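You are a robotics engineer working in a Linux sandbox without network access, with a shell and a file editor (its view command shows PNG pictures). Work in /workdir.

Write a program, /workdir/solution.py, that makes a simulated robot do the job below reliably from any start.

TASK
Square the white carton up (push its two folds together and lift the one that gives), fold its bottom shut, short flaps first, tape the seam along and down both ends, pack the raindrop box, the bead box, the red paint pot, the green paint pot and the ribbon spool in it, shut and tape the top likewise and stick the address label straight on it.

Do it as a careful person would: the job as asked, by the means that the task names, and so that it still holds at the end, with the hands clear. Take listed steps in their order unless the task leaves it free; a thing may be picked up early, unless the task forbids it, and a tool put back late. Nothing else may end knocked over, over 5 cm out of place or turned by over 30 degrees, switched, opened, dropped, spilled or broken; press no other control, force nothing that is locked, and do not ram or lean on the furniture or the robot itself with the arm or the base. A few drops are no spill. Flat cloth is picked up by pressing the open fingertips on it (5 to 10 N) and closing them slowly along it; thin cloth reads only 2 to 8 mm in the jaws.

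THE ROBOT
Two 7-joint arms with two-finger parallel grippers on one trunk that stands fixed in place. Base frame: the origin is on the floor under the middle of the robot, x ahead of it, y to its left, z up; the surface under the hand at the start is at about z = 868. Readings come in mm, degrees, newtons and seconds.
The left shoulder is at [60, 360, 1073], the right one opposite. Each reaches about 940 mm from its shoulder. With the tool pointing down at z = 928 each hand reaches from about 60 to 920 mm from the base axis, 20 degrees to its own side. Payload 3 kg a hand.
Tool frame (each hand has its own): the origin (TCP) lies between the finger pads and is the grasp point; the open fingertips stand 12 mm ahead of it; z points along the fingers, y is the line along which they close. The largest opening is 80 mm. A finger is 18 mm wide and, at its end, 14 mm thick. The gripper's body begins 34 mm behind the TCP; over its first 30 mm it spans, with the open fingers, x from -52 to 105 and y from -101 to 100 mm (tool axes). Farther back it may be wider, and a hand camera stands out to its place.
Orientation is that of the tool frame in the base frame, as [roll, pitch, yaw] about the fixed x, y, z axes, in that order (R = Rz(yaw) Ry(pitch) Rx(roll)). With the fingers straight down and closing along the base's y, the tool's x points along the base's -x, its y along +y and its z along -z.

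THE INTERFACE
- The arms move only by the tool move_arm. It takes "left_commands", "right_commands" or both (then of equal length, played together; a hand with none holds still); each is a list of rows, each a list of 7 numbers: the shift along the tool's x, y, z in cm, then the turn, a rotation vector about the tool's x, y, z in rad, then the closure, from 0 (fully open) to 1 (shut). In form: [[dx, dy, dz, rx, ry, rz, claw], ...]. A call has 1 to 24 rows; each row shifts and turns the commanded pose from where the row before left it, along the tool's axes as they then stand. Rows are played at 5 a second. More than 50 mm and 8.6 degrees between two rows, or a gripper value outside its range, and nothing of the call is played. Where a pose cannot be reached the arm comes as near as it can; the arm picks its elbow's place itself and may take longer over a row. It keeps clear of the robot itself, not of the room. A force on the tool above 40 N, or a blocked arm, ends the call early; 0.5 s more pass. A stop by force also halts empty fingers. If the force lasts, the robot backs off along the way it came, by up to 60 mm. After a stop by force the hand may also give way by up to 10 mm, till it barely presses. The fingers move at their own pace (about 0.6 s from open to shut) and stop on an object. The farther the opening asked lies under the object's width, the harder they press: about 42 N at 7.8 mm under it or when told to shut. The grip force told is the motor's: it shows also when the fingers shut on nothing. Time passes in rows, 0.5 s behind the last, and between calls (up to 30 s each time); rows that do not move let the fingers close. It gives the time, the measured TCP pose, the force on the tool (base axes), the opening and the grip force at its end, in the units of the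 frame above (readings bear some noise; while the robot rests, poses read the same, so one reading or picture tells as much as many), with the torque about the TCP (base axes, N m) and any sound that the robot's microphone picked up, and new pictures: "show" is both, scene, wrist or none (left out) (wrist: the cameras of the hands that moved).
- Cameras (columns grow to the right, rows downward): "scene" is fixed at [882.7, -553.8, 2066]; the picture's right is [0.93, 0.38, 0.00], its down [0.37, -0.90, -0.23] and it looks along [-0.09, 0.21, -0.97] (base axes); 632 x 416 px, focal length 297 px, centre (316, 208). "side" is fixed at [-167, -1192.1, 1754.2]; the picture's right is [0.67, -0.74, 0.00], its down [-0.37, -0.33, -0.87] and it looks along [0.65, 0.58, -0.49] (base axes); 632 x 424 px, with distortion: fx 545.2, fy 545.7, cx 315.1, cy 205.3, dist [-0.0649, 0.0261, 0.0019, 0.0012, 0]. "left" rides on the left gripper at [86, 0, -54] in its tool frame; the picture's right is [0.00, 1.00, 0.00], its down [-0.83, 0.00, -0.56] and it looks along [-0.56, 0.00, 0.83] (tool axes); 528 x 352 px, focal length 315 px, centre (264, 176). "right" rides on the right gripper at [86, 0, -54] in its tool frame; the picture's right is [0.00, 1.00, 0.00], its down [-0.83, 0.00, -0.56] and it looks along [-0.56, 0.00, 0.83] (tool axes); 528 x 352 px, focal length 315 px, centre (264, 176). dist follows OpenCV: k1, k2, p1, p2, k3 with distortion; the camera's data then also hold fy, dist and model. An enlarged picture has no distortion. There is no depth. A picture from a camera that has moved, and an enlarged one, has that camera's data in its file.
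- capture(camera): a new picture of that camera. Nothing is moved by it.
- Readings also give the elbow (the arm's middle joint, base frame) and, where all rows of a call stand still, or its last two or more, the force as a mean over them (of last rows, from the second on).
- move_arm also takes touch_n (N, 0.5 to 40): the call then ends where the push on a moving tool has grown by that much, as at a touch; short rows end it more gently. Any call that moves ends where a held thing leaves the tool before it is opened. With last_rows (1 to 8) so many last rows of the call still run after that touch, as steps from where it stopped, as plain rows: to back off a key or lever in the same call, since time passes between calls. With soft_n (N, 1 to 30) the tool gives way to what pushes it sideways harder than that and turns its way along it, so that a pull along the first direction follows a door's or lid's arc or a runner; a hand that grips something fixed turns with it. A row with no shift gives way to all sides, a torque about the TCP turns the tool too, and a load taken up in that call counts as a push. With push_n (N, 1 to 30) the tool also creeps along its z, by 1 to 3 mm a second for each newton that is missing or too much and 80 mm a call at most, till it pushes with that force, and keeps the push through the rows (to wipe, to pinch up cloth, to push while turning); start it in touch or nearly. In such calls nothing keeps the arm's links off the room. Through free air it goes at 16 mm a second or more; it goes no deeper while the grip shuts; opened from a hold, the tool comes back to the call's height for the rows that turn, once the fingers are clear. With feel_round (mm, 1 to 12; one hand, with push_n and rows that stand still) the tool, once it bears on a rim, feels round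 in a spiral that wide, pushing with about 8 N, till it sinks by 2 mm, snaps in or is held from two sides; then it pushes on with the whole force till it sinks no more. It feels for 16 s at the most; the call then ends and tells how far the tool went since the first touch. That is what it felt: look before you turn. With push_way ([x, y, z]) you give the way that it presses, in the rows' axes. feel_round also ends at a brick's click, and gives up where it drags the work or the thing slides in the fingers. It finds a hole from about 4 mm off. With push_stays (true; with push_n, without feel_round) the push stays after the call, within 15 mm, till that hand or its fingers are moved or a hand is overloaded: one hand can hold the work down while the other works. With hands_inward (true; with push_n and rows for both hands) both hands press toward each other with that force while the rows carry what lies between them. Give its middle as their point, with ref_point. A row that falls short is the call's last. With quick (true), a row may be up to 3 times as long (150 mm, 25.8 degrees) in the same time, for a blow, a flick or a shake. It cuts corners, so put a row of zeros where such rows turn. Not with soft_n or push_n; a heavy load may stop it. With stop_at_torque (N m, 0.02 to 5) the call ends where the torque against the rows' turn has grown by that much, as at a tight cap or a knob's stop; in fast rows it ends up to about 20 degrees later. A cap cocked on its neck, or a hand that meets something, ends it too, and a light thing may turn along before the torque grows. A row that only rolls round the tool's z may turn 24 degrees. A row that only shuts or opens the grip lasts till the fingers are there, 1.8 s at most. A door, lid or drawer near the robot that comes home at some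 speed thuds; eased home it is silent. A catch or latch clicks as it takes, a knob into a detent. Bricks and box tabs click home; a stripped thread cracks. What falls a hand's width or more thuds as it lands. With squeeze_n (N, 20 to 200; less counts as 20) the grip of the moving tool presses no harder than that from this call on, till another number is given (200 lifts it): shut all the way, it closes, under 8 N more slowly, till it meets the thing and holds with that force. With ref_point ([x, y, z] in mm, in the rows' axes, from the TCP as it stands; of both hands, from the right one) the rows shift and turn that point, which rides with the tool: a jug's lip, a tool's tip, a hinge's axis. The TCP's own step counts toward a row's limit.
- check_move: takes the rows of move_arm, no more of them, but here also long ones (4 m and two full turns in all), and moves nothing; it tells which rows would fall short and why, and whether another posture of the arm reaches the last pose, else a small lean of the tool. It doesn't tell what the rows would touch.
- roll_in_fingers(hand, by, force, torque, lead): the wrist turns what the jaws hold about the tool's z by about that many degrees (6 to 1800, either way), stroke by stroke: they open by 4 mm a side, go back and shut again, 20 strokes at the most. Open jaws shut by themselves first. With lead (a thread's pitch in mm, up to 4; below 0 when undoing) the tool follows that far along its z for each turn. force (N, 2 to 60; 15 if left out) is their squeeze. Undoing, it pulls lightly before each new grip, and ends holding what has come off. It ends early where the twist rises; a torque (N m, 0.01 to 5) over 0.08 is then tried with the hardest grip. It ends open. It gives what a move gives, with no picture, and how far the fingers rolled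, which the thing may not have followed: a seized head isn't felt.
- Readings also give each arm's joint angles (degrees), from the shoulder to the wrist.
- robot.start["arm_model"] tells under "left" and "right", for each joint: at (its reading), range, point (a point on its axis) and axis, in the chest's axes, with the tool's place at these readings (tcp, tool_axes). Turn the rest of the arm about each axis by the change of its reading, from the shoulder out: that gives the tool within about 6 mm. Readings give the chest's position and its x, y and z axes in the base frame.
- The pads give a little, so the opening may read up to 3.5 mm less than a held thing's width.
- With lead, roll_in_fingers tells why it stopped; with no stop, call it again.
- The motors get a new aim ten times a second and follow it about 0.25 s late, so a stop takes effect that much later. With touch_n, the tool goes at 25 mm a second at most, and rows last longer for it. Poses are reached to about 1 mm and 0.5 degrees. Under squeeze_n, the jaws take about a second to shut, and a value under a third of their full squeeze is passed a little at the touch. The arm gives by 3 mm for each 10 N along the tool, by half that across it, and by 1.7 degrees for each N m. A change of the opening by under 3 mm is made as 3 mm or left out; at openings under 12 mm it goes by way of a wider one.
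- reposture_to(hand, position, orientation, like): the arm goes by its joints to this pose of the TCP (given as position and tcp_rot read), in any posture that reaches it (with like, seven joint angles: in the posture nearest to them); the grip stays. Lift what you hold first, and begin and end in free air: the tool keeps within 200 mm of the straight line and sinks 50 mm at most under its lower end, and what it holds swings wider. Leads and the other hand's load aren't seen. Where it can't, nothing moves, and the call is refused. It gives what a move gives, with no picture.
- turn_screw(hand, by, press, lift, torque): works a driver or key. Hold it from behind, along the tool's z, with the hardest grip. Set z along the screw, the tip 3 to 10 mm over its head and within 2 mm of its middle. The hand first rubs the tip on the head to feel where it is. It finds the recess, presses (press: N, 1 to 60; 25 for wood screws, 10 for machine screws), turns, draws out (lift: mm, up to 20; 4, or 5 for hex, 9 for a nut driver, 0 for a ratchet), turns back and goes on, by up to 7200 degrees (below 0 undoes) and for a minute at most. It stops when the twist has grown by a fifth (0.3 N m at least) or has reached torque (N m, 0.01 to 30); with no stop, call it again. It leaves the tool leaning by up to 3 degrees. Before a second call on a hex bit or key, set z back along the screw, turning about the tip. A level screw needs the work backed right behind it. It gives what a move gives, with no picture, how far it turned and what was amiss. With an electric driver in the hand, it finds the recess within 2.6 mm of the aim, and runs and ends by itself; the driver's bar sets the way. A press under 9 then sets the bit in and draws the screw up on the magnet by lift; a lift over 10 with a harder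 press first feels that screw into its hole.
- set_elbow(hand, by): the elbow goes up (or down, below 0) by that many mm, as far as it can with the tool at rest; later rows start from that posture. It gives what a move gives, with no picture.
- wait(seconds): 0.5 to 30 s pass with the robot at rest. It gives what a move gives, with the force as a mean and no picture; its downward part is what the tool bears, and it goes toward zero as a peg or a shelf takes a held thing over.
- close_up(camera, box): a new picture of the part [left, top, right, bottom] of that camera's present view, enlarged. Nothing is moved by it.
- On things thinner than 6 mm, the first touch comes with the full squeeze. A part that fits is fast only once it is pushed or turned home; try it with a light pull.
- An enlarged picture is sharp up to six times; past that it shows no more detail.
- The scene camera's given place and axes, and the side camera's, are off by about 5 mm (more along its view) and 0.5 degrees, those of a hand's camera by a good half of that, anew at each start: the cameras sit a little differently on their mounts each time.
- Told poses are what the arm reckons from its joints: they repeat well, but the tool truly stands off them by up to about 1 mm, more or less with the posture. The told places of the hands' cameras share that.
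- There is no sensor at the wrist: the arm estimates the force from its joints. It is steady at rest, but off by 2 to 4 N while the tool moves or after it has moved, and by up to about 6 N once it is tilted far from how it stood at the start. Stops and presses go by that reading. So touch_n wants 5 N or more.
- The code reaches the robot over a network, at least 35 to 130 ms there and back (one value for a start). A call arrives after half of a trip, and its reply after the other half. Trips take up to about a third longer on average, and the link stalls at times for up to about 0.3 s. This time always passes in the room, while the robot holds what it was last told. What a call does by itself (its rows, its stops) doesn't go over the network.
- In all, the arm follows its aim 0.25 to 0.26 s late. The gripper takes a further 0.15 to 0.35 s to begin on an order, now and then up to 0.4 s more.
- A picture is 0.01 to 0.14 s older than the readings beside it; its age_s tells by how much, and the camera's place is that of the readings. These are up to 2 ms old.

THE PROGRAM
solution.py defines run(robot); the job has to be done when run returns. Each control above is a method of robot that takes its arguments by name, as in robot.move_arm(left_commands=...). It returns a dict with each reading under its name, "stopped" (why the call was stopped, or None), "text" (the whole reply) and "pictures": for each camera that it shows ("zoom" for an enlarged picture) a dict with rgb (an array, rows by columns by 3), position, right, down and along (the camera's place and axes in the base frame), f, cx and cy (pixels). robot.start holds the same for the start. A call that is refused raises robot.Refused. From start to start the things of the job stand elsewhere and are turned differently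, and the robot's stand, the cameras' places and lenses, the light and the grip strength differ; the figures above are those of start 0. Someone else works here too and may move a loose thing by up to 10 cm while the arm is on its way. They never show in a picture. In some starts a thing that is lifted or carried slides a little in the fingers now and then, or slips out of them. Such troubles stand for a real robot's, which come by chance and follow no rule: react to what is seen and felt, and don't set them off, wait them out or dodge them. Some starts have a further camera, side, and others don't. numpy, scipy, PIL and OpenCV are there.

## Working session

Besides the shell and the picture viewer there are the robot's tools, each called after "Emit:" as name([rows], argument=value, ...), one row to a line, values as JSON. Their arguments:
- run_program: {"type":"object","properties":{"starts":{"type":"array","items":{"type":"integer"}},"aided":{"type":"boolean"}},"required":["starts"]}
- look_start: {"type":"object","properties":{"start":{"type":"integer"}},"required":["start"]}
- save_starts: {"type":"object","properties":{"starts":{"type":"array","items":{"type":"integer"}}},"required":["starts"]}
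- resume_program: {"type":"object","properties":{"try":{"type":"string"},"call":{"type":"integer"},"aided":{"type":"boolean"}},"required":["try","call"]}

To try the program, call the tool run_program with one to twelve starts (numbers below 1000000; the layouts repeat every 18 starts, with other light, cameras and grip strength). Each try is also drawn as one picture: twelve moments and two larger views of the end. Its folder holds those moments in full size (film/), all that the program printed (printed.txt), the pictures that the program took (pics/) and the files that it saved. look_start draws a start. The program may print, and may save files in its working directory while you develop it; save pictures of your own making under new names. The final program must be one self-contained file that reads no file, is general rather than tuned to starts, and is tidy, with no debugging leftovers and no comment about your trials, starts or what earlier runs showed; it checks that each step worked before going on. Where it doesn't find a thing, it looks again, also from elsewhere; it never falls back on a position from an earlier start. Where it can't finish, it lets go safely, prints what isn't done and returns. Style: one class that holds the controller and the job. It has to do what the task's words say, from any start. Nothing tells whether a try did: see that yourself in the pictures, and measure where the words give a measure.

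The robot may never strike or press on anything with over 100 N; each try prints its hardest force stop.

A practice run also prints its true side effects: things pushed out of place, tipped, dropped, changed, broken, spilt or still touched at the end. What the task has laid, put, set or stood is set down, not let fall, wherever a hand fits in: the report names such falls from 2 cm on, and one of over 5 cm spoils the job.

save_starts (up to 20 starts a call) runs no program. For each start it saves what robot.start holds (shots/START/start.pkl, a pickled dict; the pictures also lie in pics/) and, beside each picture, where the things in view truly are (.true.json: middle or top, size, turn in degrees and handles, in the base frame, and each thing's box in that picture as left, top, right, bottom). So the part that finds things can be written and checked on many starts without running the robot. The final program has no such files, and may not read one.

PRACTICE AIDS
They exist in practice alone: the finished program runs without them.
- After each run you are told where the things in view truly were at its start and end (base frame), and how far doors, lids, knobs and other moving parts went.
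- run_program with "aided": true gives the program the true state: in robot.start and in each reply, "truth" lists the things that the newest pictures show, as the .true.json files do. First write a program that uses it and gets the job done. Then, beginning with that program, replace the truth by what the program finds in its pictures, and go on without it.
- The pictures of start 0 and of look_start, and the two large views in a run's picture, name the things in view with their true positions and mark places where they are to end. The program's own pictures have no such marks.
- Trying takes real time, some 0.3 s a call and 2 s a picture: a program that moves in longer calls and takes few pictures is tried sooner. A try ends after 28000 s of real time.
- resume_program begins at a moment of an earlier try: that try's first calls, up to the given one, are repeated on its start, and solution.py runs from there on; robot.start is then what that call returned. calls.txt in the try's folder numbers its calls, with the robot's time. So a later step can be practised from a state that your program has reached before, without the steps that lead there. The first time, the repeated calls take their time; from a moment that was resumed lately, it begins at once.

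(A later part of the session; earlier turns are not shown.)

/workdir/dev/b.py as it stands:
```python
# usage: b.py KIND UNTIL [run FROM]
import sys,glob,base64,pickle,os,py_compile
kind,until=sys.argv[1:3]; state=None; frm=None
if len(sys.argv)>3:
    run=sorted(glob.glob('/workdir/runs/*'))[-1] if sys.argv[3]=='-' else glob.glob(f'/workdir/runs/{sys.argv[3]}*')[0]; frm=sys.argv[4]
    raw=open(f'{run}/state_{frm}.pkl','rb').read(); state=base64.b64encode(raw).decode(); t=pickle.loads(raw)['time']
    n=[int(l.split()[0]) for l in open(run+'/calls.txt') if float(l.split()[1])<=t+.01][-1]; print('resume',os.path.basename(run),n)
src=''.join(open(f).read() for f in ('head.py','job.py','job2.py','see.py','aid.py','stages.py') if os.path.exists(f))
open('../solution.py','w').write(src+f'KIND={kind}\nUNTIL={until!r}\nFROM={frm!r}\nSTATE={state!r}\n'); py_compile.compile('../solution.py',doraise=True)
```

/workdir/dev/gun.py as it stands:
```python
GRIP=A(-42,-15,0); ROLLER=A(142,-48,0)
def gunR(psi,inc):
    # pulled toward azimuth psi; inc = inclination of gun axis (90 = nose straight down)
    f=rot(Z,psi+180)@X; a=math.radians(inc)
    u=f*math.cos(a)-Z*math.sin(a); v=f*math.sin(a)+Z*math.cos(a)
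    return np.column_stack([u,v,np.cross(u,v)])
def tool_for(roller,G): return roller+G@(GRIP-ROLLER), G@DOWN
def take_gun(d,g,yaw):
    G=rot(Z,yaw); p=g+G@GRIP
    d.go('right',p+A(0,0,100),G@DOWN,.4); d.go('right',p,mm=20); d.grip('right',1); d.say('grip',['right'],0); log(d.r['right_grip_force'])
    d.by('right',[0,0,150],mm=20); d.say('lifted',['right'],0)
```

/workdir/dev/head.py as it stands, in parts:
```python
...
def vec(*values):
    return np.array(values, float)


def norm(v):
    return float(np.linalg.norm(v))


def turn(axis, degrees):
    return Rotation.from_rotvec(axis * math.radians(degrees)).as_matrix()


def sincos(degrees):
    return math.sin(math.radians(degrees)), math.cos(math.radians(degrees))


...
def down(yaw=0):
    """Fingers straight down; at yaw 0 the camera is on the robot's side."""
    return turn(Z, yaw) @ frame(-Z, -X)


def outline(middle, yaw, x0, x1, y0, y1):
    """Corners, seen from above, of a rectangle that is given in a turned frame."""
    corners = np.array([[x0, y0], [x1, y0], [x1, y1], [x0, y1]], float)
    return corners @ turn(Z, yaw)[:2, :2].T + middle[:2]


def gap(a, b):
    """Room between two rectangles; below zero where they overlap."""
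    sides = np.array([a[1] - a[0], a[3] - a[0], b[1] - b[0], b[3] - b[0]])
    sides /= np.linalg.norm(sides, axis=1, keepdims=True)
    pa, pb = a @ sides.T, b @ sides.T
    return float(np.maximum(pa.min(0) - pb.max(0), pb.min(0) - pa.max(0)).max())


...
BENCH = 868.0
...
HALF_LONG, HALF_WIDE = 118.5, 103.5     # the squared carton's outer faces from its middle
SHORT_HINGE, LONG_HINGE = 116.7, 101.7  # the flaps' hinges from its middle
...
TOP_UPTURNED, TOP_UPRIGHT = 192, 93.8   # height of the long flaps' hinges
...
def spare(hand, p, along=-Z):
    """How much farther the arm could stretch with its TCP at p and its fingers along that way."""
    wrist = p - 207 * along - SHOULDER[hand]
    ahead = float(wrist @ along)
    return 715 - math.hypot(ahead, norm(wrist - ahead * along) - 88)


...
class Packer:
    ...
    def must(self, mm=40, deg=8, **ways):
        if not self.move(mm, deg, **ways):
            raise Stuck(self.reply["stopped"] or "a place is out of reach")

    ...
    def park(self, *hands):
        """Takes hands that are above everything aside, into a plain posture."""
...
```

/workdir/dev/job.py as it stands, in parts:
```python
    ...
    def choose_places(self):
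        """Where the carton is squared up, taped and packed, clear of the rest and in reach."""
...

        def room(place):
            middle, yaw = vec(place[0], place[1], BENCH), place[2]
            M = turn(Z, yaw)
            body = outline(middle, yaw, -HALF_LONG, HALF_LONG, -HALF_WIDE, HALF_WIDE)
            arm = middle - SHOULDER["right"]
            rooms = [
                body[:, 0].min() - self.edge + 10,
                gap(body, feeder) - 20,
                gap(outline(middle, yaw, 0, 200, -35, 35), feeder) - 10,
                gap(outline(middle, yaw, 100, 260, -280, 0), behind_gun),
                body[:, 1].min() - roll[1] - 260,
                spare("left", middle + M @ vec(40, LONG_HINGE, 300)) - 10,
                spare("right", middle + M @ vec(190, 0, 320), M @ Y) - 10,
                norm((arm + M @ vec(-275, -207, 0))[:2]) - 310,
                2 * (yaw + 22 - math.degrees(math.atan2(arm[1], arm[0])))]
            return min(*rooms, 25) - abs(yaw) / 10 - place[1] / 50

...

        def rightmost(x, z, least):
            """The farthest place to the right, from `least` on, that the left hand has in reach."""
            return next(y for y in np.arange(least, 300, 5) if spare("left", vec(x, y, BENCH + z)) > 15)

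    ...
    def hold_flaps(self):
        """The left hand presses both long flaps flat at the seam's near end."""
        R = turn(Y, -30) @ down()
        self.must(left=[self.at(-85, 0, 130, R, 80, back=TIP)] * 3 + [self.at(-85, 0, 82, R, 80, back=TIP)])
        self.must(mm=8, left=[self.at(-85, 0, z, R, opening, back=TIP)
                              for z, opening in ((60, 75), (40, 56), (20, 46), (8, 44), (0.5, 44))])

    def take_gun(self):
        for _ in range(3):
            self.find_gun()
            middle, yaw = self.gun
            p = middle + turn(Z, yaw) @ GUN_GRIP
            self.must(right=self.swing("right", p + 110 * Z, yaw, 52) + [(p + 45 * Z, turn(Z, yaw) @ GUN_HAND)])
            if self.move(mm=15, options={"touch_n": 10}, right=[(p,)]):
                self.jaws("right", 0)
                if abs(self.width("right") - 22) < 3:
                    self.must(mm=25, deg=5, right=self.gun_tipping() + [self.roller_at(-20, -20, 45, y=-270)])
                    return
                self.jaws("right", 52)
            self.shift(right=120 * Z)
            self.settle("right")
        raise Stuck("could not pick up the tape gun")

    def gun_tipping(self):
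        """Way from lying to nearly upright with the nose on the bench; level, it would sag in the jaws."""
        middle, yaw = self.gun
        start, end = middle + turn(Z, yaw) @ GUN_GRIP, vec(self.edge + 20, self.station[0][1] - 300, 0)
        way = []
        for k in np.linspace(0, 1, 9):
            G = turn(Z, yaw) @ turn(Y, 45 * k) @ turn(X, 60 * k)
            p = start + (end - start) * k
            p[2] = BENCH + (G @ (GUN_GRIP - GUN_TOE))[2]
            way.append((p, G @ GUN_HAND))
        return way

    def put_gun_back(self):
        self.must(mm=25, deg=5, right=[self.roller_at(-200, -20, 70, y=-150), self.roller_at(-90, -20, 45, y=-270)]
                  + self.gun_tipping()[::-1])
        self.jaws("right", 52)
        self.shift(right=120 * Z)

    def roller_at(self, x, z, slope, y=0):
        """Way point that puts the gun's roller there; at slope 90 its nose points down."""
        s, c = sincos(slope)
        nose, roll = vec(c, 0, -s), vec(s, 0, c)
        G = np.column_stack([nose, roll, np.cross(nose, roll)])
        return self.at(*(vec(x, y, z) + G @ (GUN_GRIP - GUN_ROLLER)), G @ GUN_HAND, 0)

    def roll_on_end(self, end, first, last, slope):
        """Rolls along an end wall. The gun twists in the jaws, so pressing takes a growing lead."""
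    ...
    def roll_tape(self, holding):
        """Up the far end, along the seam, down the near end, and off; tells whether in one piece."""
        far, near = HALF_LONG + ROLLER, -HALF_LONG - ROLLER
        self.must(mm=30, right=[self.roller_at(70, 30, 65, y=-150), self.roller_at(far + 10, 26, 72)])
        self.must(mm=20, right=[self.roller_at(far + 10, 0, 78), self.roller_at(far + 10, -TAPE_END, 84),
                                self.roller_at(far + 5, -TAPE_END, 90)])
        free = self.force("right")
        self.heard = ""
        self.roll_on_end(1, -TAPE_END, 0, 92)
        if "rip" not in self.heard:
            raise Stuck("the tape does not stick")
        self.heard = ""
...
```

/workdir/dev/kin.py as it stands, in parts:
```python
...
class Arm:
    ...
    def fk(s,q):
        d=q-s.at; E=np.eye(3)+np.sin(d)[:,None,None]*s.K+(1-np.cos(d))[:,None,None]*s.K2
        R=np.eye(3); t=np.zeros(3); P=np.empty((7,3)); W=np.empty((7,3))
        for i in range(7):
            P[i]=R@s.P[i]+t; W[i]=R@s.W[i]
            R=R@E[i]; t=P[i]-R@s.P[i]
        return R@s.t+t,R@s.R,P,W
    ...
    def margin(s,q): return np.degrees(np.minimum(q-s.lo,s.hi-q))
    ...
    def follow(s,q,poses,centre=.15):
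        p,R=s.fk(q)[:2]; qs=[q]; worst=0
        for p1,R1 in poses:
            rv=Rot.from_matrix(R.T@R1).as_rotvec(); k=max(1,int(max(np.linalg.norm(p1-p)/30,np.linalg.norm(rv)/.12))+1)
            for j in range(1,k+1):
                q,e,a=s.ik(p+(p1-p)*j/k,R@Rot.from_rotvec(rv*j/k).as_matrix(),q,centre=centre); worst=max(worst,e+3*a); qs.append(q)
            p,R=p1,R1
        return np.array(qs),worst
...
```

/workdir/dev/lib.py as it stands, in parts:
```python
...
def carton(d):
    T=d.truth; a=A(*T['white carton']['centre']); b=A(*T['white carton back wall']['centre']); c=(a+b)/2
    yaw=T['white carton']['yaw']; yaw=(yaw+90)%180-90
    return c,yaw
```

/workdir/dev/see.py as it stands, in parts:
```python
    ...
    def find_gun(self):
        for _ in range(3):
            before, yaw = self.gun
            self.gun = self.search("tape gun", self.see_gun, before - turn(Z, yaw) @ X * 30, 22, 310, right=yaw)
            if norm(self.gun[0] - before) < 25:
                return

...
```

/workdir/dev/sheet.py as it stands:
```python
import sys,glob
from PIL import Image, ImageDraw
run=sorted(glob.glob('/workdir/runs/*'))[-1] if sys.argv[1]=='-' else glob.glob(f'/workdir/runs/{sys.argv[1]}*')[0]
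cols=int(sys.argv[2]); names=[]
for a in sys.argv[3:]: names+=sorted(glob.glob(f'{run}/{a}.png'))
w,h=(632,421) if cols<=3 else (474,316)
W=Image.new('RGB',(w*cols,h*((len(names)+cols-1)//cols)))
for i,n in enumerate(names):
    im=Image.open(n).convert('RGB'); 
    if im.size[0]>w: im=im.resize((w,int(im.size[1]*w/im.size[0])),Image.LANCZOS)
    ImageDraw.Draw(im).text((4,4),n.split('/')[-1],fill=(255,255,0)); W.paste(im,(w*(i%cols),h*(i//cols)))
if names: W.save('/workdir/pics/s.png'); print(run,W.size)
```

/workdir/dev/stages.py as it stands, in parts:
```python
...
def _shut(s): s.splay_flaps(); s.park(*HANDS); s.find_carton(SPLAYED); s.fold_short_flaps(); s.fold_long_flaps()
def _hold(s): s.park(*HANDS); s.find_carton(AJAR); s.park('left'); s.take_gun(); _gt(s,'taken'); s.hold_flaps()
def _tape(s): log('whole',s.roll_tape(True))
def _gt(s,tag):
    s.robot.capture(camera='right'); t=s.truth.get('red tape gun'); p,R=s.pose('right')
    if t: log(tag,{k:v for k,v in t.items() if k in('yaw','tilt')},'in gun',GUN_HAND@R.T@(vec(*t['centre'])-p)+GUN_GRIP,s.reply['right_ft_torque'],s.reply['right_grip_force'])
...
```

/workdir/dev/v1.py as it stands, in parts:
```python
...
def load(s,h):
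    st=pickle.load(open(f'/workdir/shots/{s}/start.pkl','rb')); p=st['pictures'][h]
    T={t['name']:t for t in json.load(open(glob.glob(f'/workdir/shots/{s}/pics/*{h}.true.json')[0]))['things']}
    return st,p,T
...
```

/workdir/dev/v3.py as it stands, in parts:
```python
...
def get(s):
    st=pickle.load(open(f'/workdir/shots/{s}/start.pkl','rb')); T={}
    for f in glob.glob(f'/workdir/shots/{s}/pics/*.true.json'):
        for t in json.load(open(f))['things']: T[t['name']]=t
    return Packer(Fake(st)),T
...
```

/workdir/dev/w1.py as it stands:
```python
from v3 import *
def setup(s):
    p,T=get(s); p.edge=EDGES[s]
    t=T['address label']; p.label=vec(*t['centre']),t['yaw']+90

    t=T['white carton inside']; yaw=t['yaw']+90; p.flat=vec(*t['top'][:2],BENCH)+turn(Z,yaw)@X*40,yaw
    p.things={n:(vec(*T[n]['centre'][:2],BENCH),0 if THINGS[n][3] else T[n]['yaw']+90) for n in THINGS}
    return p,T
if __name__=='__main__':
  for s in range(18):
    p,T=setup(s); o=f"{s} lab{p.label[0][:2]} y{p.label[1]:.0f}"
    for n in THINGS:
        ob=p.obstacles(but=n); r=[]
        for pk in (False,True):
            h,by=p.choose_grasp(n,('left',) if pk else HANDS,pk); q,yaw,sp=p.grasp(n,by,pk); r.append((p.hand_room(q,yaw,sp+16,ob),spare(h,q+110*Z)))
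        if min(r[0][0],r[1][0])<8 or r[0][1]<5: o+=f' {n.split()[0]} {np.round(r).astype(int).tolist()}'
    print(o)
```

```bash
cd /workdir/dev; cat kin.py; cat st.py; python3 - <<'EOF'
import pickle
st=pickle.load(open('/workdir/shots/8/start.pkl','rb'))
print(st['arm_model']['right'])
EOF
```

```text
from lib import *
class Arm:
    def __init__(s,start,h):
        m=start['arm_model'][h]; s.h=h
        s.c=A(*start['chest position']); s.at=np.radians(m['at']); s.lo,s.hi=np.radians(m['range']).T
        s.P=np.array(m['point'])+s.c; s.W=np.array([unit(a) for a in m['axis']]); s.t=A(*m['tcp'])+s.c
        s.R=Rot.from_matrix(np.array(m['tool_axes']).T).as_matrix()
        s.K=np.array([[[0,-w[2],w[1]],[w[2],0,-w[0]],[-w[1],w[0],0]] for w in s.W]); s.K2=s.K@s.K
    def fk(s,q):
        d=q-s.at; E=np.eye(3)+np.sin(d)[:,None,None]*s.K+(1-np.cos(d))[:,None,None]*s.K2
        R=np.eye(3); t=np.zeros(3); P=np.empty((7,3)); W=np.empty((7,3))
        for i in range(7):
            P[i]=R@s.P[i]+t; W[i]=R@s.W[i]
            R=R@E[i]; t=P[i]-R@s.P[i]
        return R@s.t+t,R@s.R,P,W
    def ik(s,p,R,q,it=30,margin=3,centre=0.0):
        q=q.copy(); lo=s.lo+math.radians(margin); hi=s.hi-math.radians(margin)
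        for k in range(it):
            t,M,P,W=s.fk(q)
            e=np.r_[(p-t)/300,Rot.from_matrix(R@M.T).as_rotvec()]
            if np.abs(e).max()<5e-4 and (k>2 or not centre): break
            J=np.vstack([np.cross(W,t-P).T/300,W.T])
            free=np.ones(7)
            for _ in range(3):
                Jf=J*free; G=Jf.T@np.linalg.inv(Jf@Jf.T+2e-4*np.eye(6)); dq=G@e
                if centre and k<3:
                    u=(q-(lo+hi)/2)/(hi-lo)*2; dq=dq+(np.eye(7)-G@Jf)@(-centre*u**5*free)
                bad=((q+dq<lo)&(dq<0)|(q+dq>hi)&(dq>0))&(free>0)&((q<=lo+1e-3)|(q>=hi-1e-3))
                if not bad.any(): break
                free[bad]=0
            q=np.clip(q+dq*min(1,.3/(np.abs(dq).max()+1e-9)),lo,hi)
        t,M,P,W=s.fk(q)
        return q,np.linalg.norm(p-t),math.degrees(Rot.from_matrix(R@M.T).magnitude())
    def margin(s,q): return np.degrees(np.minimum(q-s.lo,s.hi-q))
    def sols(s,p,R,n=40,seed=0):
        rng=np.random.default_rng(seed); out=[]
        for i in range(n):
            q,e,a=s.ik(p,R,s.lo+(s.hi-s.lo)*rng.uniform(.1,.9,7),60)
            if e<1 and a<.5: out.append(q)
        return out
    def follow(s,q,poses,centre=.15):
        p,R=s.fk(q)[:2]; qs=[q]; worst=0
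        for p1,R1 in poses:
            rv=Rot.from_matrix(R.T@R1).as_rotvec(); k=max(1,int(max(np.linalg.norm(p1-p)/30,np.linalg.norm(rv)/.12))+1)
            for j in range(1,k+1):
                q,e,a=s.ik(p+(p1-p)*j/k,R@Rot.from_rotvec(rv*j/k).as_matrix(),q,centre=centre); worst=max(worst,e+3*a); qs.append(q)
            p,R=p1,R1
        return np.array(qs),worst
if __name__=='__main__':
    st=pickle.load(open('../shots/8/start.pkl','rb')); a=Arm(st,'right')
    for q in ([45.9,-21.8,-54.9,111.0,-125.5,-8.0,-56.2],[-14.6,19.2,-19.3,110.1,72.7,119.3,0.4]): print(a.fk(np.radians(q))[0],a.fk(np.radians(q))[2][[2,3]])
    for q4 in (6,20,27,60,150,165,174):
        q=a.at.copy(); q[3]=math.radians(q4); P=a.fk(q)[2]; print(q4,np.linalg.norm(P[4]-P[0]))
    exec(open('gun.py').read())
    G=rot(Z,10); p=A(569,-716,897)+G@GRIP
    qs,w=a.follow(a.at,[(p+A(0,0,100),G@DOWN),(p,G@DOWN),(p+A(0,0,150),G@DOWN),(A(500,-600,1150),G@DOWN),tool_for(A(680,-430,960),gunR(180,45))]); print(np.degrees(qs[-1]),w)
import json,glob,time
exec(open('head.py').read()+open('job.py').read())
EDGES=[510,425,432,435,385,372,375,488,385,470,437,452,520,490,385,485,430,430]
ROLL=[-600,-630,-700,-640,-670,-640,-560,-570,-705,-590,-630,-555,-680,-535,-675,-545,-765,-505]
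def truth(s):
    T={}
    for f in glob.glob(f'/workdir/shots/{s}/pics/*.true.json'):
        for t in json.load(open(f))['things']: T[t['name']]=t
    return T
if __name__=='__main__':
  for s in range(18):
    T=truth(s); p=Packer.__new__(Packer); p.edge=EDGES[s]; L=T['address label']; p.label=vec(*L['centre']),L['yaw']+90
    p.gun=vec(p.edge+170,ROLL[s]-11,897),10; t=time.time(); p.choose_places(); print(s,p.edge,p.station[0][:2],p.station[1],np.round(p.rooms).astype(int),p.packing[0][:2],p.squaring[0][:2],round(time.time()-t,1))
{'at': [2.63, -28.1, -2.53, 131.6, -1.26, 76.56, 0.65], 'range': [[-164.0, 164.0], [-99.0, 99.0], [-164.0, 164.0], [6.0, 174.0], [-164.0, 164.0], [-33.0, 179.0], [-209.0, 119.0]], 'point': [[60.0, -360.0, 0.0], [60.0, -360.0, 0.0], [-88.7, -366.8, 278.8], [-15.9, -367.1, 317.6], [376.8, -364.2, 308.0], [376.8, -364.2, 308.0], [464.6, -363.2, 200.9]], 'axis': [[0.0, 0.0, 1.0], [-0.0459, 0.9989, 0.0], [-0.4705, -0.0216, 0.8821], [-0.0069, 0.9998, 0.0208], [0.9722, 0.0116, -0.2337], [-0.012, 0.9999, -0.0006], [-0.0014, -0.0006, -1.0]], 'slides': [False, False, False, False, False, False, False], 'tcp': [464.5, -363.3, 100.9], 'tool_axes': [[-1.0, -0.0007, 0.0014], [-0.0007, 1.0, -0.0006], [-0.0014, -0.0006, -1.0]]}
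```

```bash
cd /workdir/dev; cat > gs.py <<'EOF'
# offline: right arm along the gun's path; clearance of the handle from the arm's axes
import kin,pickle,sys
from w1 import *
ROLL=[-600,-630,-700,-640,-670,-640,-560,-570,-705,-590,-630,-555,-680,-535,-675,-545,-765,-505]
def seg(p,a,b):
    t=np.clip((p-a)@(b-a)/((b-a)@(b-a)),0,1); return norm(p-a-t*(b-a))
def sim(s,drift=3,verbose=False):
    p,T=setup(s); arm=kin.Arm(pickle.load(open('/workdir/shots/8/start.pkl','rb')),'right')
    p.gun=vec(p.edge+185,ROLL[s]-11,897),10; p.choose_places(); out=f'{s} e{p.edge} st{p.station[0][:2]} {p.station[1]}'
    for top in (TOP_UPTURNED,TOP_UPRIGHT):
        p.top=top; p.carton=p.station[0],p.station[1]+drift; W=[]
        p.must=lambda mm=0,deg=0,**w:W.extend([(x,tag[0]) for x in w.get('right',[]) if x[0] is not None]); p.shift=lambda *a,**k:0; p.feel=lambda *a,**k:8; p.jaws=lambda *a:0; p.force=lambda h:vec(0,0,9)
        class H(str):
            def __contains__(s,x): return True
        P=type('P',(Packer,),{'heard':property(lambda s:H(),lambda s,v:0)}); p.__class__=P
        tag=['tip']; p.must(right=p.gun_tipping()); tag=['tape']; p.roll_tape(False); tag=['back']; p.put_gun_back()
        q=np.radians([-13,-38,-4,131,-3,87,-17.]); q=arm.follow(q,[W[0][0][:2]])[0][-1]; R=[]
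        for w,t in W:
            qs,e=arm.follow(q,[w[:2]]); q=qs[-1]; c=[]
            for x in qs:
                t0,M,J,_=arm.fk(x); c.append(min(seg(t0+M@vec(108,0,29),a,b) for a,b in((J[0],J[2]),(J[3],J[4]))))
            R.append((min(c),e,arm.margin(q).min(),arm.margin(q).argmin()+1))
            if verbose: print(t,w[0],np.degrees(q).round(),np.array(R[-1]))
        R=np.array(R); i=R[:,0].argmin(); j=R[:,1].argmax(); k=R[:,2].argmin(); out+=f' | clr {R[i,0]:.0f}@{i} err {R[j,1]:.0f}@{j} q{R[k,3]:.0f} {R[k,2]:.0f}@{k}'
    print(out)
if __name__=='__main__':
    if len(sys.argv)>1: sim(int(sys.argv[1]),verbose=True)
    else:
        for s in range(18): sim(s)
EOF
python3 - <<'EOF'
s=open('job.py').read()
s=s.replace("self.must(mm=25, deg=5, right=self.gun_tipping() + [self.roller_at(-20, -20, 45, y=-270)])","self.must(mm=25, deg=5, right=self.gun_tipping())")
s=s.replace("        self.must(mm=30, right=[self.roller_at(70, 30, 65, y=-150), self.roller_at(far + 10, 26, 72)])","        self.must(mm=25, deg=5, right=[self.roller_at(-20, -20, 45, y=-270), self.roller_at(70, 30, 65, y=-150),\n                                       self.roller_at(far + 10, 26, 72)])")
open('job.py','w').write(s)
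EOF
python3 gs.py 2>&1 | tail -20
```

```text
0 e510 st[ 638. -120.] 3 | clr 131@9 err 0@17 q4 21@37 | clr 134@8 err 0@37 q4 20@37
1 e425 st[ 585. -200.] 15 | clr 76@9 err 0@9 q6 26@9 | clr 85@9 err 0@9 q4 27@37
2 e432 st[ 584. -200.] 15 | clr 75@9 err 0@9 q6 26@9 | clr 83@9 err 0@9 q4 27@37
3 e435 st[ 571. -240.] 12 | clr 63@9 err 0@9 q6 24@9 | clr 76@9 err 0@9 q4 25@37
4 e385 st[ 553. -240.] 18 | clr 45@9 err 0@9 q6 19@9 | clr 57@9 err 0@9 q6 23@9
5 e372 st[ 548. -210.] 21 | clr 52@9 err 0@9 q6 20@9 | clr 63@9 err 0@9 q6 24@9
6 e375 st[ 551. -130.] 24 | clr 80@40 err 0@9 q6 27@9 | clr 88@39 err 0@9 q4 27@37
7 e488 st[ 616. -160.] 9 | clr 108@9 err 0@17 q4 24@37 | clr 118@9 err 0@14 q4 23@37
8 e385 st[ 545. -270.] 27 | clr 18@9 err 0@9 q6 14@9 | clr 26@9 err 0@9 q6 13@9
9 e470 st[ 606. -190.] 12 | clr 90@9 err 0@9 q4 27@37 | clr 99@9 err 0@9 q4 26@37
10 e437 st[ 589. -200.] 15 | clr 76@9 err 0@9 q6 27@9 | clr 85@9 err 0@9 q4 28@37
11 e452 st[ 604. -150.] 12 | clr 104@40 err 0@17 q4 25@37 | clr 114@9 err 0@14 q4 24@37
12 e520 st[ 640. -120.] 3 | clr 129@9 err 0@17 q4 21@37 | clr 130@8 err 0@14 q4 20@37
13 e490 st[ 626. -110.] 6 | clr 132@9 err 0@17 q4 21@37 | clr 140@9 err 0@37 q4 20@37
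14 e385 st[ 553. -240.] 21 | clr 42@9 err 0@9 q6 17@9 | clr 49@9 err 0@9 q6 21@9
15 e485 st[ 613. -140.] 9 | clr 116@40 err 0@17 q4 23@37 | clr 126@9 err 0@37 q4 22@37
16 e430 st[ 566. -250.] 15 | clr 50@9 err 0@9 q6 20@9 | clr 61@9 err 0@9 q6 24@9
17 e430 st[ 590. -100.] 15 | clr 112@39 err 0@17 q4 23@37 | clr 126@39 err 0@14 q4 23@37
```

```bash
cd /workdir/dev; python3 - <<'EOF'
s=open('job.py').read()
s=s.replace('''        """Way point that puts the gun's roller there; at slope 90 its nose points down."""
        s, c = sincos(slope)
        nose, roll = vec(c, 0, -s), vec(s, 0, c)
        G = np.column_stack([nose, roll, np.cross(nose, roll)])
''','''        """Way point that puts the gun's roller there; at slope 90 its nose points down.

        Beside the carton the gun is turned to the right, or its handle would meet the forearm."""
        s, c = sincos(slope)
        nose, roll = vec(c, 0, -s), vec(s, 0, c)
        G = turn(Z, (self.carton[1] + 5) * y / 270) @ np.column_stack([nose, roll, np.cross(nose, roll)])
''')
s=s.replace("G = turn(Z, yaw) @ turn(Y, 45 * k) @ turn(X, 60 * k)","G = turn(Z, yaw + (-5 - yaw) * k) @ turn(Y, 45 * k) @ turn(X, 60 * k)")
open('job.py','w').write(s)
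EOF
python3 gs.py 8 | head -52 | cut -c1-110 | sed -n '8,16p;30,44p'; python3 gs.py
```

```text
tip [ 421.1 -591.2 1023.4] [-27.  29. -17.  96.  21. 129. -30.] [152.   0.  50.   6.]
tip [ 405.  -570.  1033.5] [-28.  27. -18. 101.  27. 132. -25.] [136.2   0.   46.7   6. ]
tape [ 556.2 -505.5 1190.6] [-29.  24. -12.  97.  77. 137.  10.] [111.4   0.   42.    6. ]
tape [ 632.8 -374.8 1268. ] [-23.  27.  -1.  86.  88. 132.  46.] [149.2   0.   46.7   6. ]
tape [ 644.  -214.  1268.7] [-13.  34.  10.  75.  87. 130.  58.] [211.5   0.   49.    6. ]
tape [ 660.7 -204.4 1244.5] [-13.  38.  11.  74.  86. 127.  63.] [230.6   0.   51.5   6. ]
tape [ 677.4 -194.7 1186.2] [-12.  43.  11.  72.  83. 125.  64.] [239.9   0.   54.    6. ]
tape [ 689.7 -187.6 1184. ] [-11.  45.  11.  70.  84. 123.  71.] [243.9   0.   48.3   7. ]
tape [ 683.6 -191.1 1182.8] [-12.  43.  11.  73.  84. 123.  71.] [253.9   0.   47.6   7. ]
tape [ 458.7 -321.  1250.9] [-32.   6.  10. 117.  71. 142.  52.] [193.3   0.   37.4   6. ]
tape [ 331.6 -394.4 1207.9] [-38.  -1.   7. 124.  38. 151. -20.] [64.8  0.  27.8  6. ]
tape [ 305.1 -409.7 1185.8] [-39.  -2.   6. 127.  29. 149. -37.] [64.8  0.  29.6  6. ]
tape [ 300.8 -412.2 1166.2] [-38.  -1.   6. 128.  27. 147. -43.] [92.6  0.  32.2  6. ]
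tape [ 309.3 -407.2 1164.2] [-38.  -0.   7. 128.  28. 146. -42.] [111.    0.   32.7   6. ]
tape [ 318.8 -401.8 1112.2] [-37.   5.   8. 129.  27. 139. -44.] [111.    0.   39.8   6. ]
tape [ 305.9 -409.2 1119.8] [-38.   4.   7. 130.  25. 141. -42.] [130.4   0.   38.2   6. ]
tape [ 347.4 -385.2 1161.3] [-36.   4.   7. 126.  39. 145. -12.] [84.5  0.  33.7  6. ]
tape [ 335.  -392.4 1201.5] [-38.  -1.   4. 130.  46. 149.  23.] [81.9  0.  29.5  6. ]
back [ 414.4 -507.  1221.6] [-45.  11.  -2. 111.  60. 149.  28.] [108.4   0.   30.    6. ]
back [ 495.6 -540.5 1190.6] [-47.  20.   2. 102.  67. 138.   7.] [127.4   0.   40.8   6. ]
back [ 405.  -570.  1033.5] [-46.  26.   3. 102.  24. 129. -18.] [118.1   0.   49.8   6. ]
back [ 421.1 -591.2 1023.4] [-45.  28.   4.  96.  17. 126. -23.] [140.7   0.   52.5   6. ]
back [ 437.1 -612.4 1011.3] [-44.  29.   5.  92.  10. 122. -28.] [152.4   0.   57.    6. ]
back [ 453.2 -633.6  997. ] [-43.  30.   6.  91.   4. 116. -32.] [170.5   0.   63.5   6. ]
0 e510 st[ 638. -120.] 3 | clr 163@7 err 0@17 q4 21@37 | clr 163@7 err 0@37 q4 20@37
1 e425 st[ 585. -200.] 15 | clr 128@31 err 0@17 q4 28@37 | clr 145@9 err 0@14 q4 27@37
2 e432 st[ 584. -200.] 15 | clr 128@31 err 0@17 q4 28@37 | clr 144@9 err 0@14 q4 27@37
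3 e435 st[ 571. -240.] 12 | clr 120@40 err 0@17 q4 26@37 | clr 132@9 err 0@37 q4 25@37
4 e385 st[ 553. -240.] 18 | clr 101@30 err 0@17 q4 31@37 | clr 131@39 err 0@17 q4 29@37
5 e372 st[ 548. -210.] 21 | clr 103@30 err 0@17 q4 31@37 | clr 137@30 err 0@17 q4 29@37
6 e375 st[ 551. -130.] 24 | clr 123@31 err 0@17 q4 28@37 | clr 154@30 err 0@14 q4 27@37
7 e488 st[ 616. -160.] 9 | clr 154@9 err 0@17 q4 24@37 | clr 156@8 err 0@14 q4 23@37
8 e385 st[ 545. -270.] 27 | clr 65@30 err 0@17 q6 28@30 | clr 104@30 err 0@17 q6 36@38
9 e470 st[ 606. -190.] 12 | clr 142@31 err 0@17 q4 27@37 | clr 148@9 err 0@14 q4 26@37
10 e437 st[ 589. -200.] 15 | clr 128@31 err 0@17 q4 29@37 | clr 145@9 err 0@14 q4 28@37
11 e452 st[ 604. -150.] 12 | clr 155@9 err 0@17 q4 25@37 | clr 161@9 err 0@14 q4 24@37
12 e520 st[ 640. -120.] 3 | clr 156@7 err 0@17 q4 21@37 | clr 156@7 err 0@14 q4 20@37
13 e490 st[ 626. -110.] 6 | clr 169@9 err 0@17 q4 21@37 | clr 170@8 err 0@37 q4 20@37
14 e385 st[ 553. -240.] 21 | clr 92@30 err 0@17 q6 34@30 | clr 128@30 err 0@17 q4 33@37
15 e485 st[ 613. -140.] 9 | clr 160@9 err 0@17 q4 23@37 | clr 163@8 err 0@37 q4 22@37
16 e430 st[ 566. -250.] 15 | clr 108@30 err 0@17 q4 30@37 | clr 127@9 err 0@17 q4 28@37
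17 e430 st[ 590. -100.] 15 | clr 162@31 err 0@17 q4 23@37 | clr 176@9 err 0@14 q4 23@37Exception ignored on flushing sys.stdout:
BrokenPipeError: [Errno 32] Broken pipe
```

```bash
cd /workdir/dev; cat > gs2.py <<'EOF'
from gs import *
from multiprocessing import Pool
arm=kin.Arm(pickle.load(open('/workdir/shots/8/start.pkl','rb')),'right')
def ev(a):
    x,y,yaw=a; p,T=setup(8); worst=[999,0,99]
    for top in (TOP_UPTURNED,TOP_UPRIGHT):
        p.top=top; p.carton=vec(x,y,BENCH),yaw; W=[]
        p.must=lambda mm=0,deg=0,**w:W.extend([x for x in w.get('right',[]) if x[0] is not None]); p.shift=lambda *a,**k:0; p.feel=lambda *a,**k:8; p.force=lambda h:vec(0,0,9)
        class H(str):
            def __contains__(s,x): return True
        p.__class__=type('P',(Packer,),{'heard':property(lambda s:H(),lambda s,v:0)}); p.roll_tape(False); W.append(p.roller_at(-200, -20, 70, y=-150))
        q=np.radians([-28,27,-18,101,27,132,-25.]); q=arm.follow(q,[W[0][:2]])[0][-1]
        for w in W[1:]:
            qs,e=arm.follow(q,[w[:2]]); q=qs[-1]; t0,M,J,_=arm.fk(q)
            worst=[min(worst[0],*(seg(t0+M@vec(108,0,29),a,b) for a,b in((J[0],J[2]),(J[3],J[4])))),max(worst[1],e),min(worst[2],arm.margin(q).min())]
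    return worst
if __name__=='__main__':
    xs=(510,530,550,580,610,640,670); A=list(itertools.product((-280,-220,-160,-100),(0,8,16,24),xs))
    R=Pool(4).map(ev,A); print(' '*9+''.join(f'{x:<12}' for x in xs))
    for i in range(0,len(A),len(xs)): print(f'{A[i][1]:5}{A[i][2]:3} ',''.join(f"{r[0]:.0f}/{r[2]:.0f}{'!%.0f'%r[1] if r[1]>1.5 else ''}".ljust(12) for r in R[i:i+len(xs)]))
EOF
time python3 gs2.py
```

```text
         510         530         550         580         610         640         670         
    0510  244/3!550   75/3!824    237/3!808   240/3!637   53/3!835    245/3!448   194/3!294   
    8510  67/3!543    77/3!826    237/3!787   239/3!632   52/3!842    246/3!460   197/3!304   
   16510  69/3!535    78/3!827    237/3!785   219/3!631   52/3!847    247/3!461   200/3!305   
   24510  71/3!528    244/3!825   66/3!764    229/3!630   118/3!854   249/3!482   203/3!304   
    0510  244/3!787   45/3!873    237/3!670   244/3!620   243/3!503   247/3!389   185/3!194   
    8510  244/3!679   47/3!871    237/3!841   191/3!617   243/3!500   248/3!401   188/3!200   
   16510  244/3!636   51/3!867    237/3!819   200/3!614   37/3!496    139/3!401   191/3!226   
   24510  245/3!635   244/3!866   237/3!809   208/3!612   243/3!494   40/3!420    194/3!219   
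    0510  158/3!822   242/3!669   238/3!676   121/3!624   12/3!468    132/3!327   193/3!58    
    8510  158/3!836   242/3!662   239/3!684   127/3!621   13/3!467    132/3!338   197/3!77    
   16510  219/3!844   200/3!665   87/3!681    126/3!617   16/3!463    133/3!347   200/3!100   
   24510  158/3!840   202/3!625   239/3!676   109/3!615   18/3!460    86/3!763    201/3!122   
    0510  159/3!624   170/3!693   238/3!623   53/3!589    13/3!429    78/3!708    81/3!33     
    8510  219/3!659   169/3!659   237/3!621   53/3!587    122/3!426   79/3!715    145/3!35    
   16510  190/3!686   169/3!666   239/3!622   53/3!583    124/3!424   79/3!721    139/3!60    
   24510  190/3!632   206/3!672   238/3!674   54/3!580    21/3!421    80/3!728    178/3!18    
real	3m3.134s
user	5m43.760s
sys	0m0.382s
```

```bash
cd /workdir/dev; sed -i 's/    x,y,yaw=a; /    y,yaw,x=a; /; s/{A\[i\]\[1\]:5}{A\[i\]\[2\]:3}/{A[i][0]:5}{A[i][1]:3}/' gs2.py; nproc; time OMP_NUM_THREADS=1 python3 gs2.py
```

```text
2
         510         530         550         580         610         640         670         
 -280  0  109/3       124/6       139/9       151/13      158/17      165/22      170/27      
 -280  8  84/12       101/15      119/18      134/22      137/26      141/31      129/3!331   
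 -280 16  92/21       100/24      102/27      106/31      111/36      118/20!2    86/3!291    
 -280 24  74/28       75/29       77/31       81/31       87/30       64/3!273    76/3!86     
 -220  0  52/3!62     70/3!18     163/3       169/8       175/13      180/18      187/23      
 -220  8  117/6       131/9       146/12      156/16      157/21      160/26      164/3!9     
 -220 16  96/15       113/18      128/21      130/25      133/30      136/28      127/3!308   
 -220 24  97/24       98/27       99/30       103/35      108/32      77/3!296    85/3!267    
 -160  0  10/3!123    96/3!57     119/3!30    187/6       191/11      195/16      200/21      
 -160  8  81/3!4      169/4       172/8       177/13      178/18      180/23      183/21!2    
 -160 16  130/10      144/13      149/16      151/21      153/26      156/28      116/3!324   
 -160 24  115/19      123/22      124/25      127/30      129/31      122/3!308   100/3!282   
 -100  0  51/3!123    88/3!95     170/3!25    205/6       206/11      208/16      212/22      
 -100  8  81/3!51     193/3!2     190/6       193/12      197/17      198/22      200/3!12    
 -100 16  172/7       171/10      171/14      171/19      173/24      175/19!2    135/3!329   
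 -100 24  145/15      145/19      146/22      147/27      149/27      162/3!46    139/3!286   
real	0m16.863s
user	0m31.017s
sys	0m0.242s
```

```bash
cd /workdir/dev; python3 - <<'EOF'
s=open('job.py').read()
a=s.index('        def room(place):'); b=s.index('        def rightmost(')
s=s[:a]+'''        def station(x, y):
            """Turned so that the right arm is neither folded up at one end nor stretched at the other."""
            return vec(x, y, BENCH), 10 + (580 - x) / 10 + (y + 190) / 25

        def room(place):
            middle, yaw = place
            body = outline(middle, yaw, -HALF_LONG, HALF_LONG, -HALF_WIDE, HALF_WIDE)
            return min(body[:, 0].min() - self.edge + 10,
                       gap(body, feeder) - 20,
                       gap(outline(middle, yaw, 0, 200, -35, 35), feeder) - 10,
                       gap(outline(middle, yaw, 100, 260, -280, 0), behind_gun),
                       body[:, 1].min() - roll[1] - 260,
                       spare("left", middle + turn(Z, yaw) @ vec(40, LONG_HINGE, 300)) - 10,
                       middle[0] - 520, 660 - middle[0], 25) - abs(middle[1] + 200) / 50

        self.station = max((station(x, y) for x in range(510, 670, 4) for y in range(-290, -60, 5)), key=room)
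        y = self.station[0][1]

'''+s[b:]
open('job.py','w').write(s)
s=open('stages.py').read()
s=s.replace("s.park('left'); s.take_gun(); _gt(s,'taken'); s.hold_flaps()","s.find_gun(); s.hold_flaps(); s.take_gun(); _gt(s,'taken')")
open('stages.py','w').write(s)
EOF
python3 gs.py; python3 b.py Dev label
```

```text
0 e510 st[ 646. -100.] 7.0 | clr 167@7 err 0@17 q4 25@37 | clr 167@7 err 0@14 q4 25@37
1 e425 st[ 574. -195.] 10.4 | clr 134@40 err 0@37 q4 21@37 | clr 147@9 err 0@37 q4 20@37
2 e432 st[ 582. -180.] 10.200000000000001 | clr 140@40 err 0@37 q4 21@37 | clr 151@9 err 0@37 q4 20@37
3 e435 st[ 566. -235.] 9.6 | clr 119@40 err 0@37 q4 22@37 | clr 133@9 err 0@37 q4 21@37
4 e385 st[ 546. -225.] 12.0 | clr 117@40 err 0@37 q4 21@37 | clr 126@32 err 0@37 q4 19@37
5 e372 st[ 546. -200.] 13.0 | clr 126@40 err 0@37 q4 20@37 | clr 134@32 err 0@37 q4 18@37
6 e375 st[ 546. -135.] 15.600000000000001 | clr 148@31 err 0@37 q4 18@37 | clr 163@39 err 0@37 q4 17@37
7 e488 st[ 630. -120.] 7.8 | clr 166@9 err 0@17 q4 24@37 | clr 167@8 err 0@14 q4 23@37
8 e385 st[ 530. -265.] 12.0 | clr 98@40 err 0@37 q4 23@37 | clr 106@32 err 0@37 q4 21@37
9 e470 st[ 602. -175.] 8.4 | clr 147@40 err 0@37 q4 22@37 | clr 153@8 err 0@37 q4 21@37
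10 e437 st[ 590. -170.] 9.8 | clr 145@40 err 0@37 q4 21@37 | clr 155@9 err 0@37 q4 20@37
11 e452 st[ 602. -130.] 10.2 | clr 160@40 err 0@17 q4 21@37 | clr 167@9 err 0@37 q4 21@37
12 e520 st[ 650. -100.] 6.6 | clr 161@6 err 0@17 q4 26@37 | clr 161@6 err 0@14 q4 25@37
13 e490 st[ 634. -105.] 8.0 | clr 171@9 err 0@17 q4 24@37 | clr 172@8 err 0@14 q4 24@37
14 e385 st[ 546. -200.] 13.0 | clr 127@40 err 0@37 q4 20@37 | clr 134@32 err 0@37 q4 18@37
15 e485 st[ 626. -120.] 8.2 | clr 166@9 err 0@17 q4 23@37 | clr 168@8 err 0@14 q4 23@37
16 e430 st[ 566. -230.] 9.8 | clr 120@40 err 0@37 q4 22@37 | clr 133@9 err 0@37 q4 20@37
17 e430 st[586. -85.] 13.600000000000001 | clr 171@31 err 0@37 q4 21@37 | clr 180@9 err 0@37 q4 20@37
```

Emit:
run_program(starts=[8], aided=true)

```text
start 8: the program ran to its end; ended at 1042 s after 606 calls; force stops 0; side effects: none; picture: runs/062_start8/film.png
truly, at the start (base frame, mm): white carton middle [560.0, -280.0, 870.0], turned -90.0 degrees; raindrop box middle [450.0, 10.0, 884.0], turned -150.0 degrees; white carton inside top [520.0, -280.0, 971.0], turned -90.0 degrees; bead box middle [606.0, -15.0, 885.0], turned -148.0 degrees; red paint pot middle [426.0, 121.0, 890.0], turned 10.0 degrees; green paint pot middle [607.0, 82.0, 890.0], turned 20.0 degrees; ribbon spool middle [508.0, 117.0, 881.0], turned 32.0 degrees; address label middle [708.0, -50.0, 943.0], turned -90.0 degrees; white carton left bottom flap middle [468.0, -265.0, 877.0], turned to 0.0 degrees (shut 90.0, open 0.0); white carton back bottom flap middle [464.0, -480.0, 881.0], turned to 0.0 degrees (shut 90.0, open 0.0); white carton front bottom flap middle [464.0, -280.0, 870.0], turned to 0.0 degrees (shut 90.0, open 0.0);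 white carton left wall middle [560.0, -265.0, 877.0], turned to 2.0 degrees (shut 90.0, open 0.0); white carton back wall middle [560.0, -480.0, 881.0], turned to 178.0 degrees (shut 90.0, open 0.0); white carton left top flap middle [652.0, -265.0, 877.0], turned to 0.0 degrees (shut 90.0, open 0.0); white carton back top flap middle [656.0, -480.0, 881.0], turned to 0.0 degrees (shut 90.0, open 0.0); white carton front top flap middle [656.0, -280.0, 870.0], turned to 0.0 degrees (shut 90.0, open 0.0)
truly, at the end (base frame, mm): white carton middle [504.0, -172.0, 915.0], turned 14.0 degrees; raindrop box middle [541.0, -324.0, 891.0], turned -167.0 degrees; white carton inside top [528.0, -271.0, 876.0], turned 14.0 degrees; ribbon spool middle [538.0, -310.0, 920.0], turned -45.0 degrees; address label middle [509.0, -223.0, 963.0], turned -76.0 degrees; white carton left top flap middle [464.0, -287.0, 957.0], turned to 89.9 degrees (shut 90.0, open 0.0); white carton back top flap middle [540.0, -321.0, 961.0], turned to 89.9 degrees (shut 90.0, open 0.0); white carton left wall middle [415.0, -299.0, 915.0], turned to 89.8 degrees (shut 90.0, open 0.0); white carton back wall middle [552.0, -370.0, 915.0], turned to 90.2 degrees (shut 90.0, open 0.0); open cardboard box middle [669.0, 499.0, 988.0], turned -89.0 degrees; white carton front top flap middle [516.0, -221.0, 961.0], turned to 90.1 degrees (shut 90.0, open 0.0); white carton right top flap middle [592.0, -255.0, 957.0], turned to 89.9 degrees (shut 90.0, open 0.0); white carton left bottom flap middle [464.0, -287.0, 873.0], turned to 89.8 degrees (shut 90.0, open 0.0); white carton back bottom flap middle [540.0, -321.0, 870.0], turned to 90.0 degrees (shut 90.0, open 0.0)
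truly, parts that move: white carton left bottom flap turns from 90 (shut) to 0 (open) degrees: 0 at the start, 0 to 107.2 on the way, 89.8 at the end; white carton back bottom flap turns from 90 (shut) to 0 (open) degrees: 0 at the start, -24.6 to 90.2 on the way, 90 at the end; white carton front bottom flap turns from 90 (shut) to 0 (open) degrees: 0 at the start, -24.7 to 90.2 on the way, 90 at the end; white carton left wall turns from 90 (shut) to 0 (open) degrees: 2 at the start, 2 to 105.1 on the way, 89.8 at the end; white carton back wall turns from 90 (shut) to 0 (open) degrees: 178 at the start, 74.9 to 178 on the way, 90.2 at the end; white carton left top flap turns from 90 (shut) to 0 (open) degrees: 0 at the start, 0 to 103.2 on the way, 89.9 at the end; white carton back top flap turns from 90 (shut) to 0 (open) degrees: 0 at the start, -15.6 to 90.2 on the way, 89.9 at the end; white carton front top flap turns from 90 (shut) to 0 (open) degrees: 0 at the start, -15.6 to 90.2 on the way, 90.1 at the end
```

```bash
cd /workdir/dev; ./S | tail -n +11
```

```text
SEE bead box 1 [0.9 -1.4 -0.6] (([606.9, -16.4]), -58.6)
SEE bead box 1 [2.9 7.5 86.2] (([537.9, 19.5]), 27.2)
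SEE bead box 1 [0.9 -0.3 -0.5] (([535.9, 11.7]), -59.5)
SEE bead box 1 [0.8 -0.4 -0.6] (([535.8, 11.6]), -59.6)
78 search.look L[471 -234 1237] F[1 0 0] w80 R[446 -479 1236] F[0 0 0] w80 SHORT (row 19: the arm is stretched; short by 25.0 mm and 2.0 degrees) 
SEE flat 2 [-1.1 -0.9 0.2] (([558.9, -280.9]), 0.2)
SEE flat 2 [-1.1 -2.4 0.4] (([474.9, -245.4]), 0.4)
SEE carton 2 [0.7 2.3 0.3] (([494.3, -269.5]), 89.3)
SEE carton 2 [3.2 1. 1.1] (([530.6, -268.8]), 12.1)
SEE carton 2 [-0.2 -2.1 -0.9] (([529.2, -269.8]), 17.1)
SEE gun 1 [1. -1.1 0.6] (([570. , -717.1]), 10.6)
SEE gun 1 [1. -1.1 0.4] (([570. , -717.1]), 10.4)
taken {'yaw': -5.0, 'tilt': 69} in gun [-0.7 -0.8 0.5] [0.38, 0.13, 0.58] 25.5
whole True
SEE carton 2 [-0.2 -1.7 -0.1] (([526.5, -266.9]), 16.9)
SEE carton 2 [-0.9 -0.8 -0.2] (([525.9, -267. ]), 16.8)
SEE carton 2 [0.1 1.2 -0.1] (([484.8, -214.5]), 88.9)
SEE raindrop box 1 [1.4 -1.6 -0. ] (([451.4, 8.4]), -60.0)
SEE bead box 1 [0.4 -2. -0.1] (([603.4, 171. ]), -0.1)
SEE red paint pot 1 [-1.2 -0.7 -0. ] (([424.8, 120.3]), 0.0)
SEE green paint pot 1 [-1.5 -0.5 -0. ] (([605.5, 81.5]), 0.0)
SEE ribbon spool 1 [3.1 -0.8 -0. ] (([511.1, 116.2]), 0.0)
SEE carton 2 [-0. 0.9 0.5] (([484.6, -214.9]), 89.5)
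SEE carton 2 [0.5 -0.2 -0.3] (([529.3, -270.3]), 12.7)
SEE carton 2 [1.4 0.1 0.7] (([529. , -271.5]), 14.7)
SEE gun 1 [1.6 -0.5 0.1] (([571.6, -717.5]), 11.1)
SEE gun 1 [1. -1. -0.2] (([571., -718.]), 10.8)
taken {'yaw': -6.0, 'tilt': 69} in gun [-1.3 -0.4 0.5] [0.53, 0.14, 0.36] 26.1
whole True
SEE carton 2 [0.6 -0.6 0.5] (([528.2, -271.3]), 14.5)
SEE label 1 [0.8 -1. -0.6] (([708.8, -51. ]), -0.6)
SEE carton 2 [0.2 -1.1 0.1] (([528.8, -271.8]), 14.1)
label -0.14294375359709477 0 [963.0, 963.0] [-7.3 52.2 1.2]
```

```bash
cd /workdir/dev; python3 sheet.py - 3 'a*'
```

```text
/workdir/runs/062_start8 (1896, 842)
```

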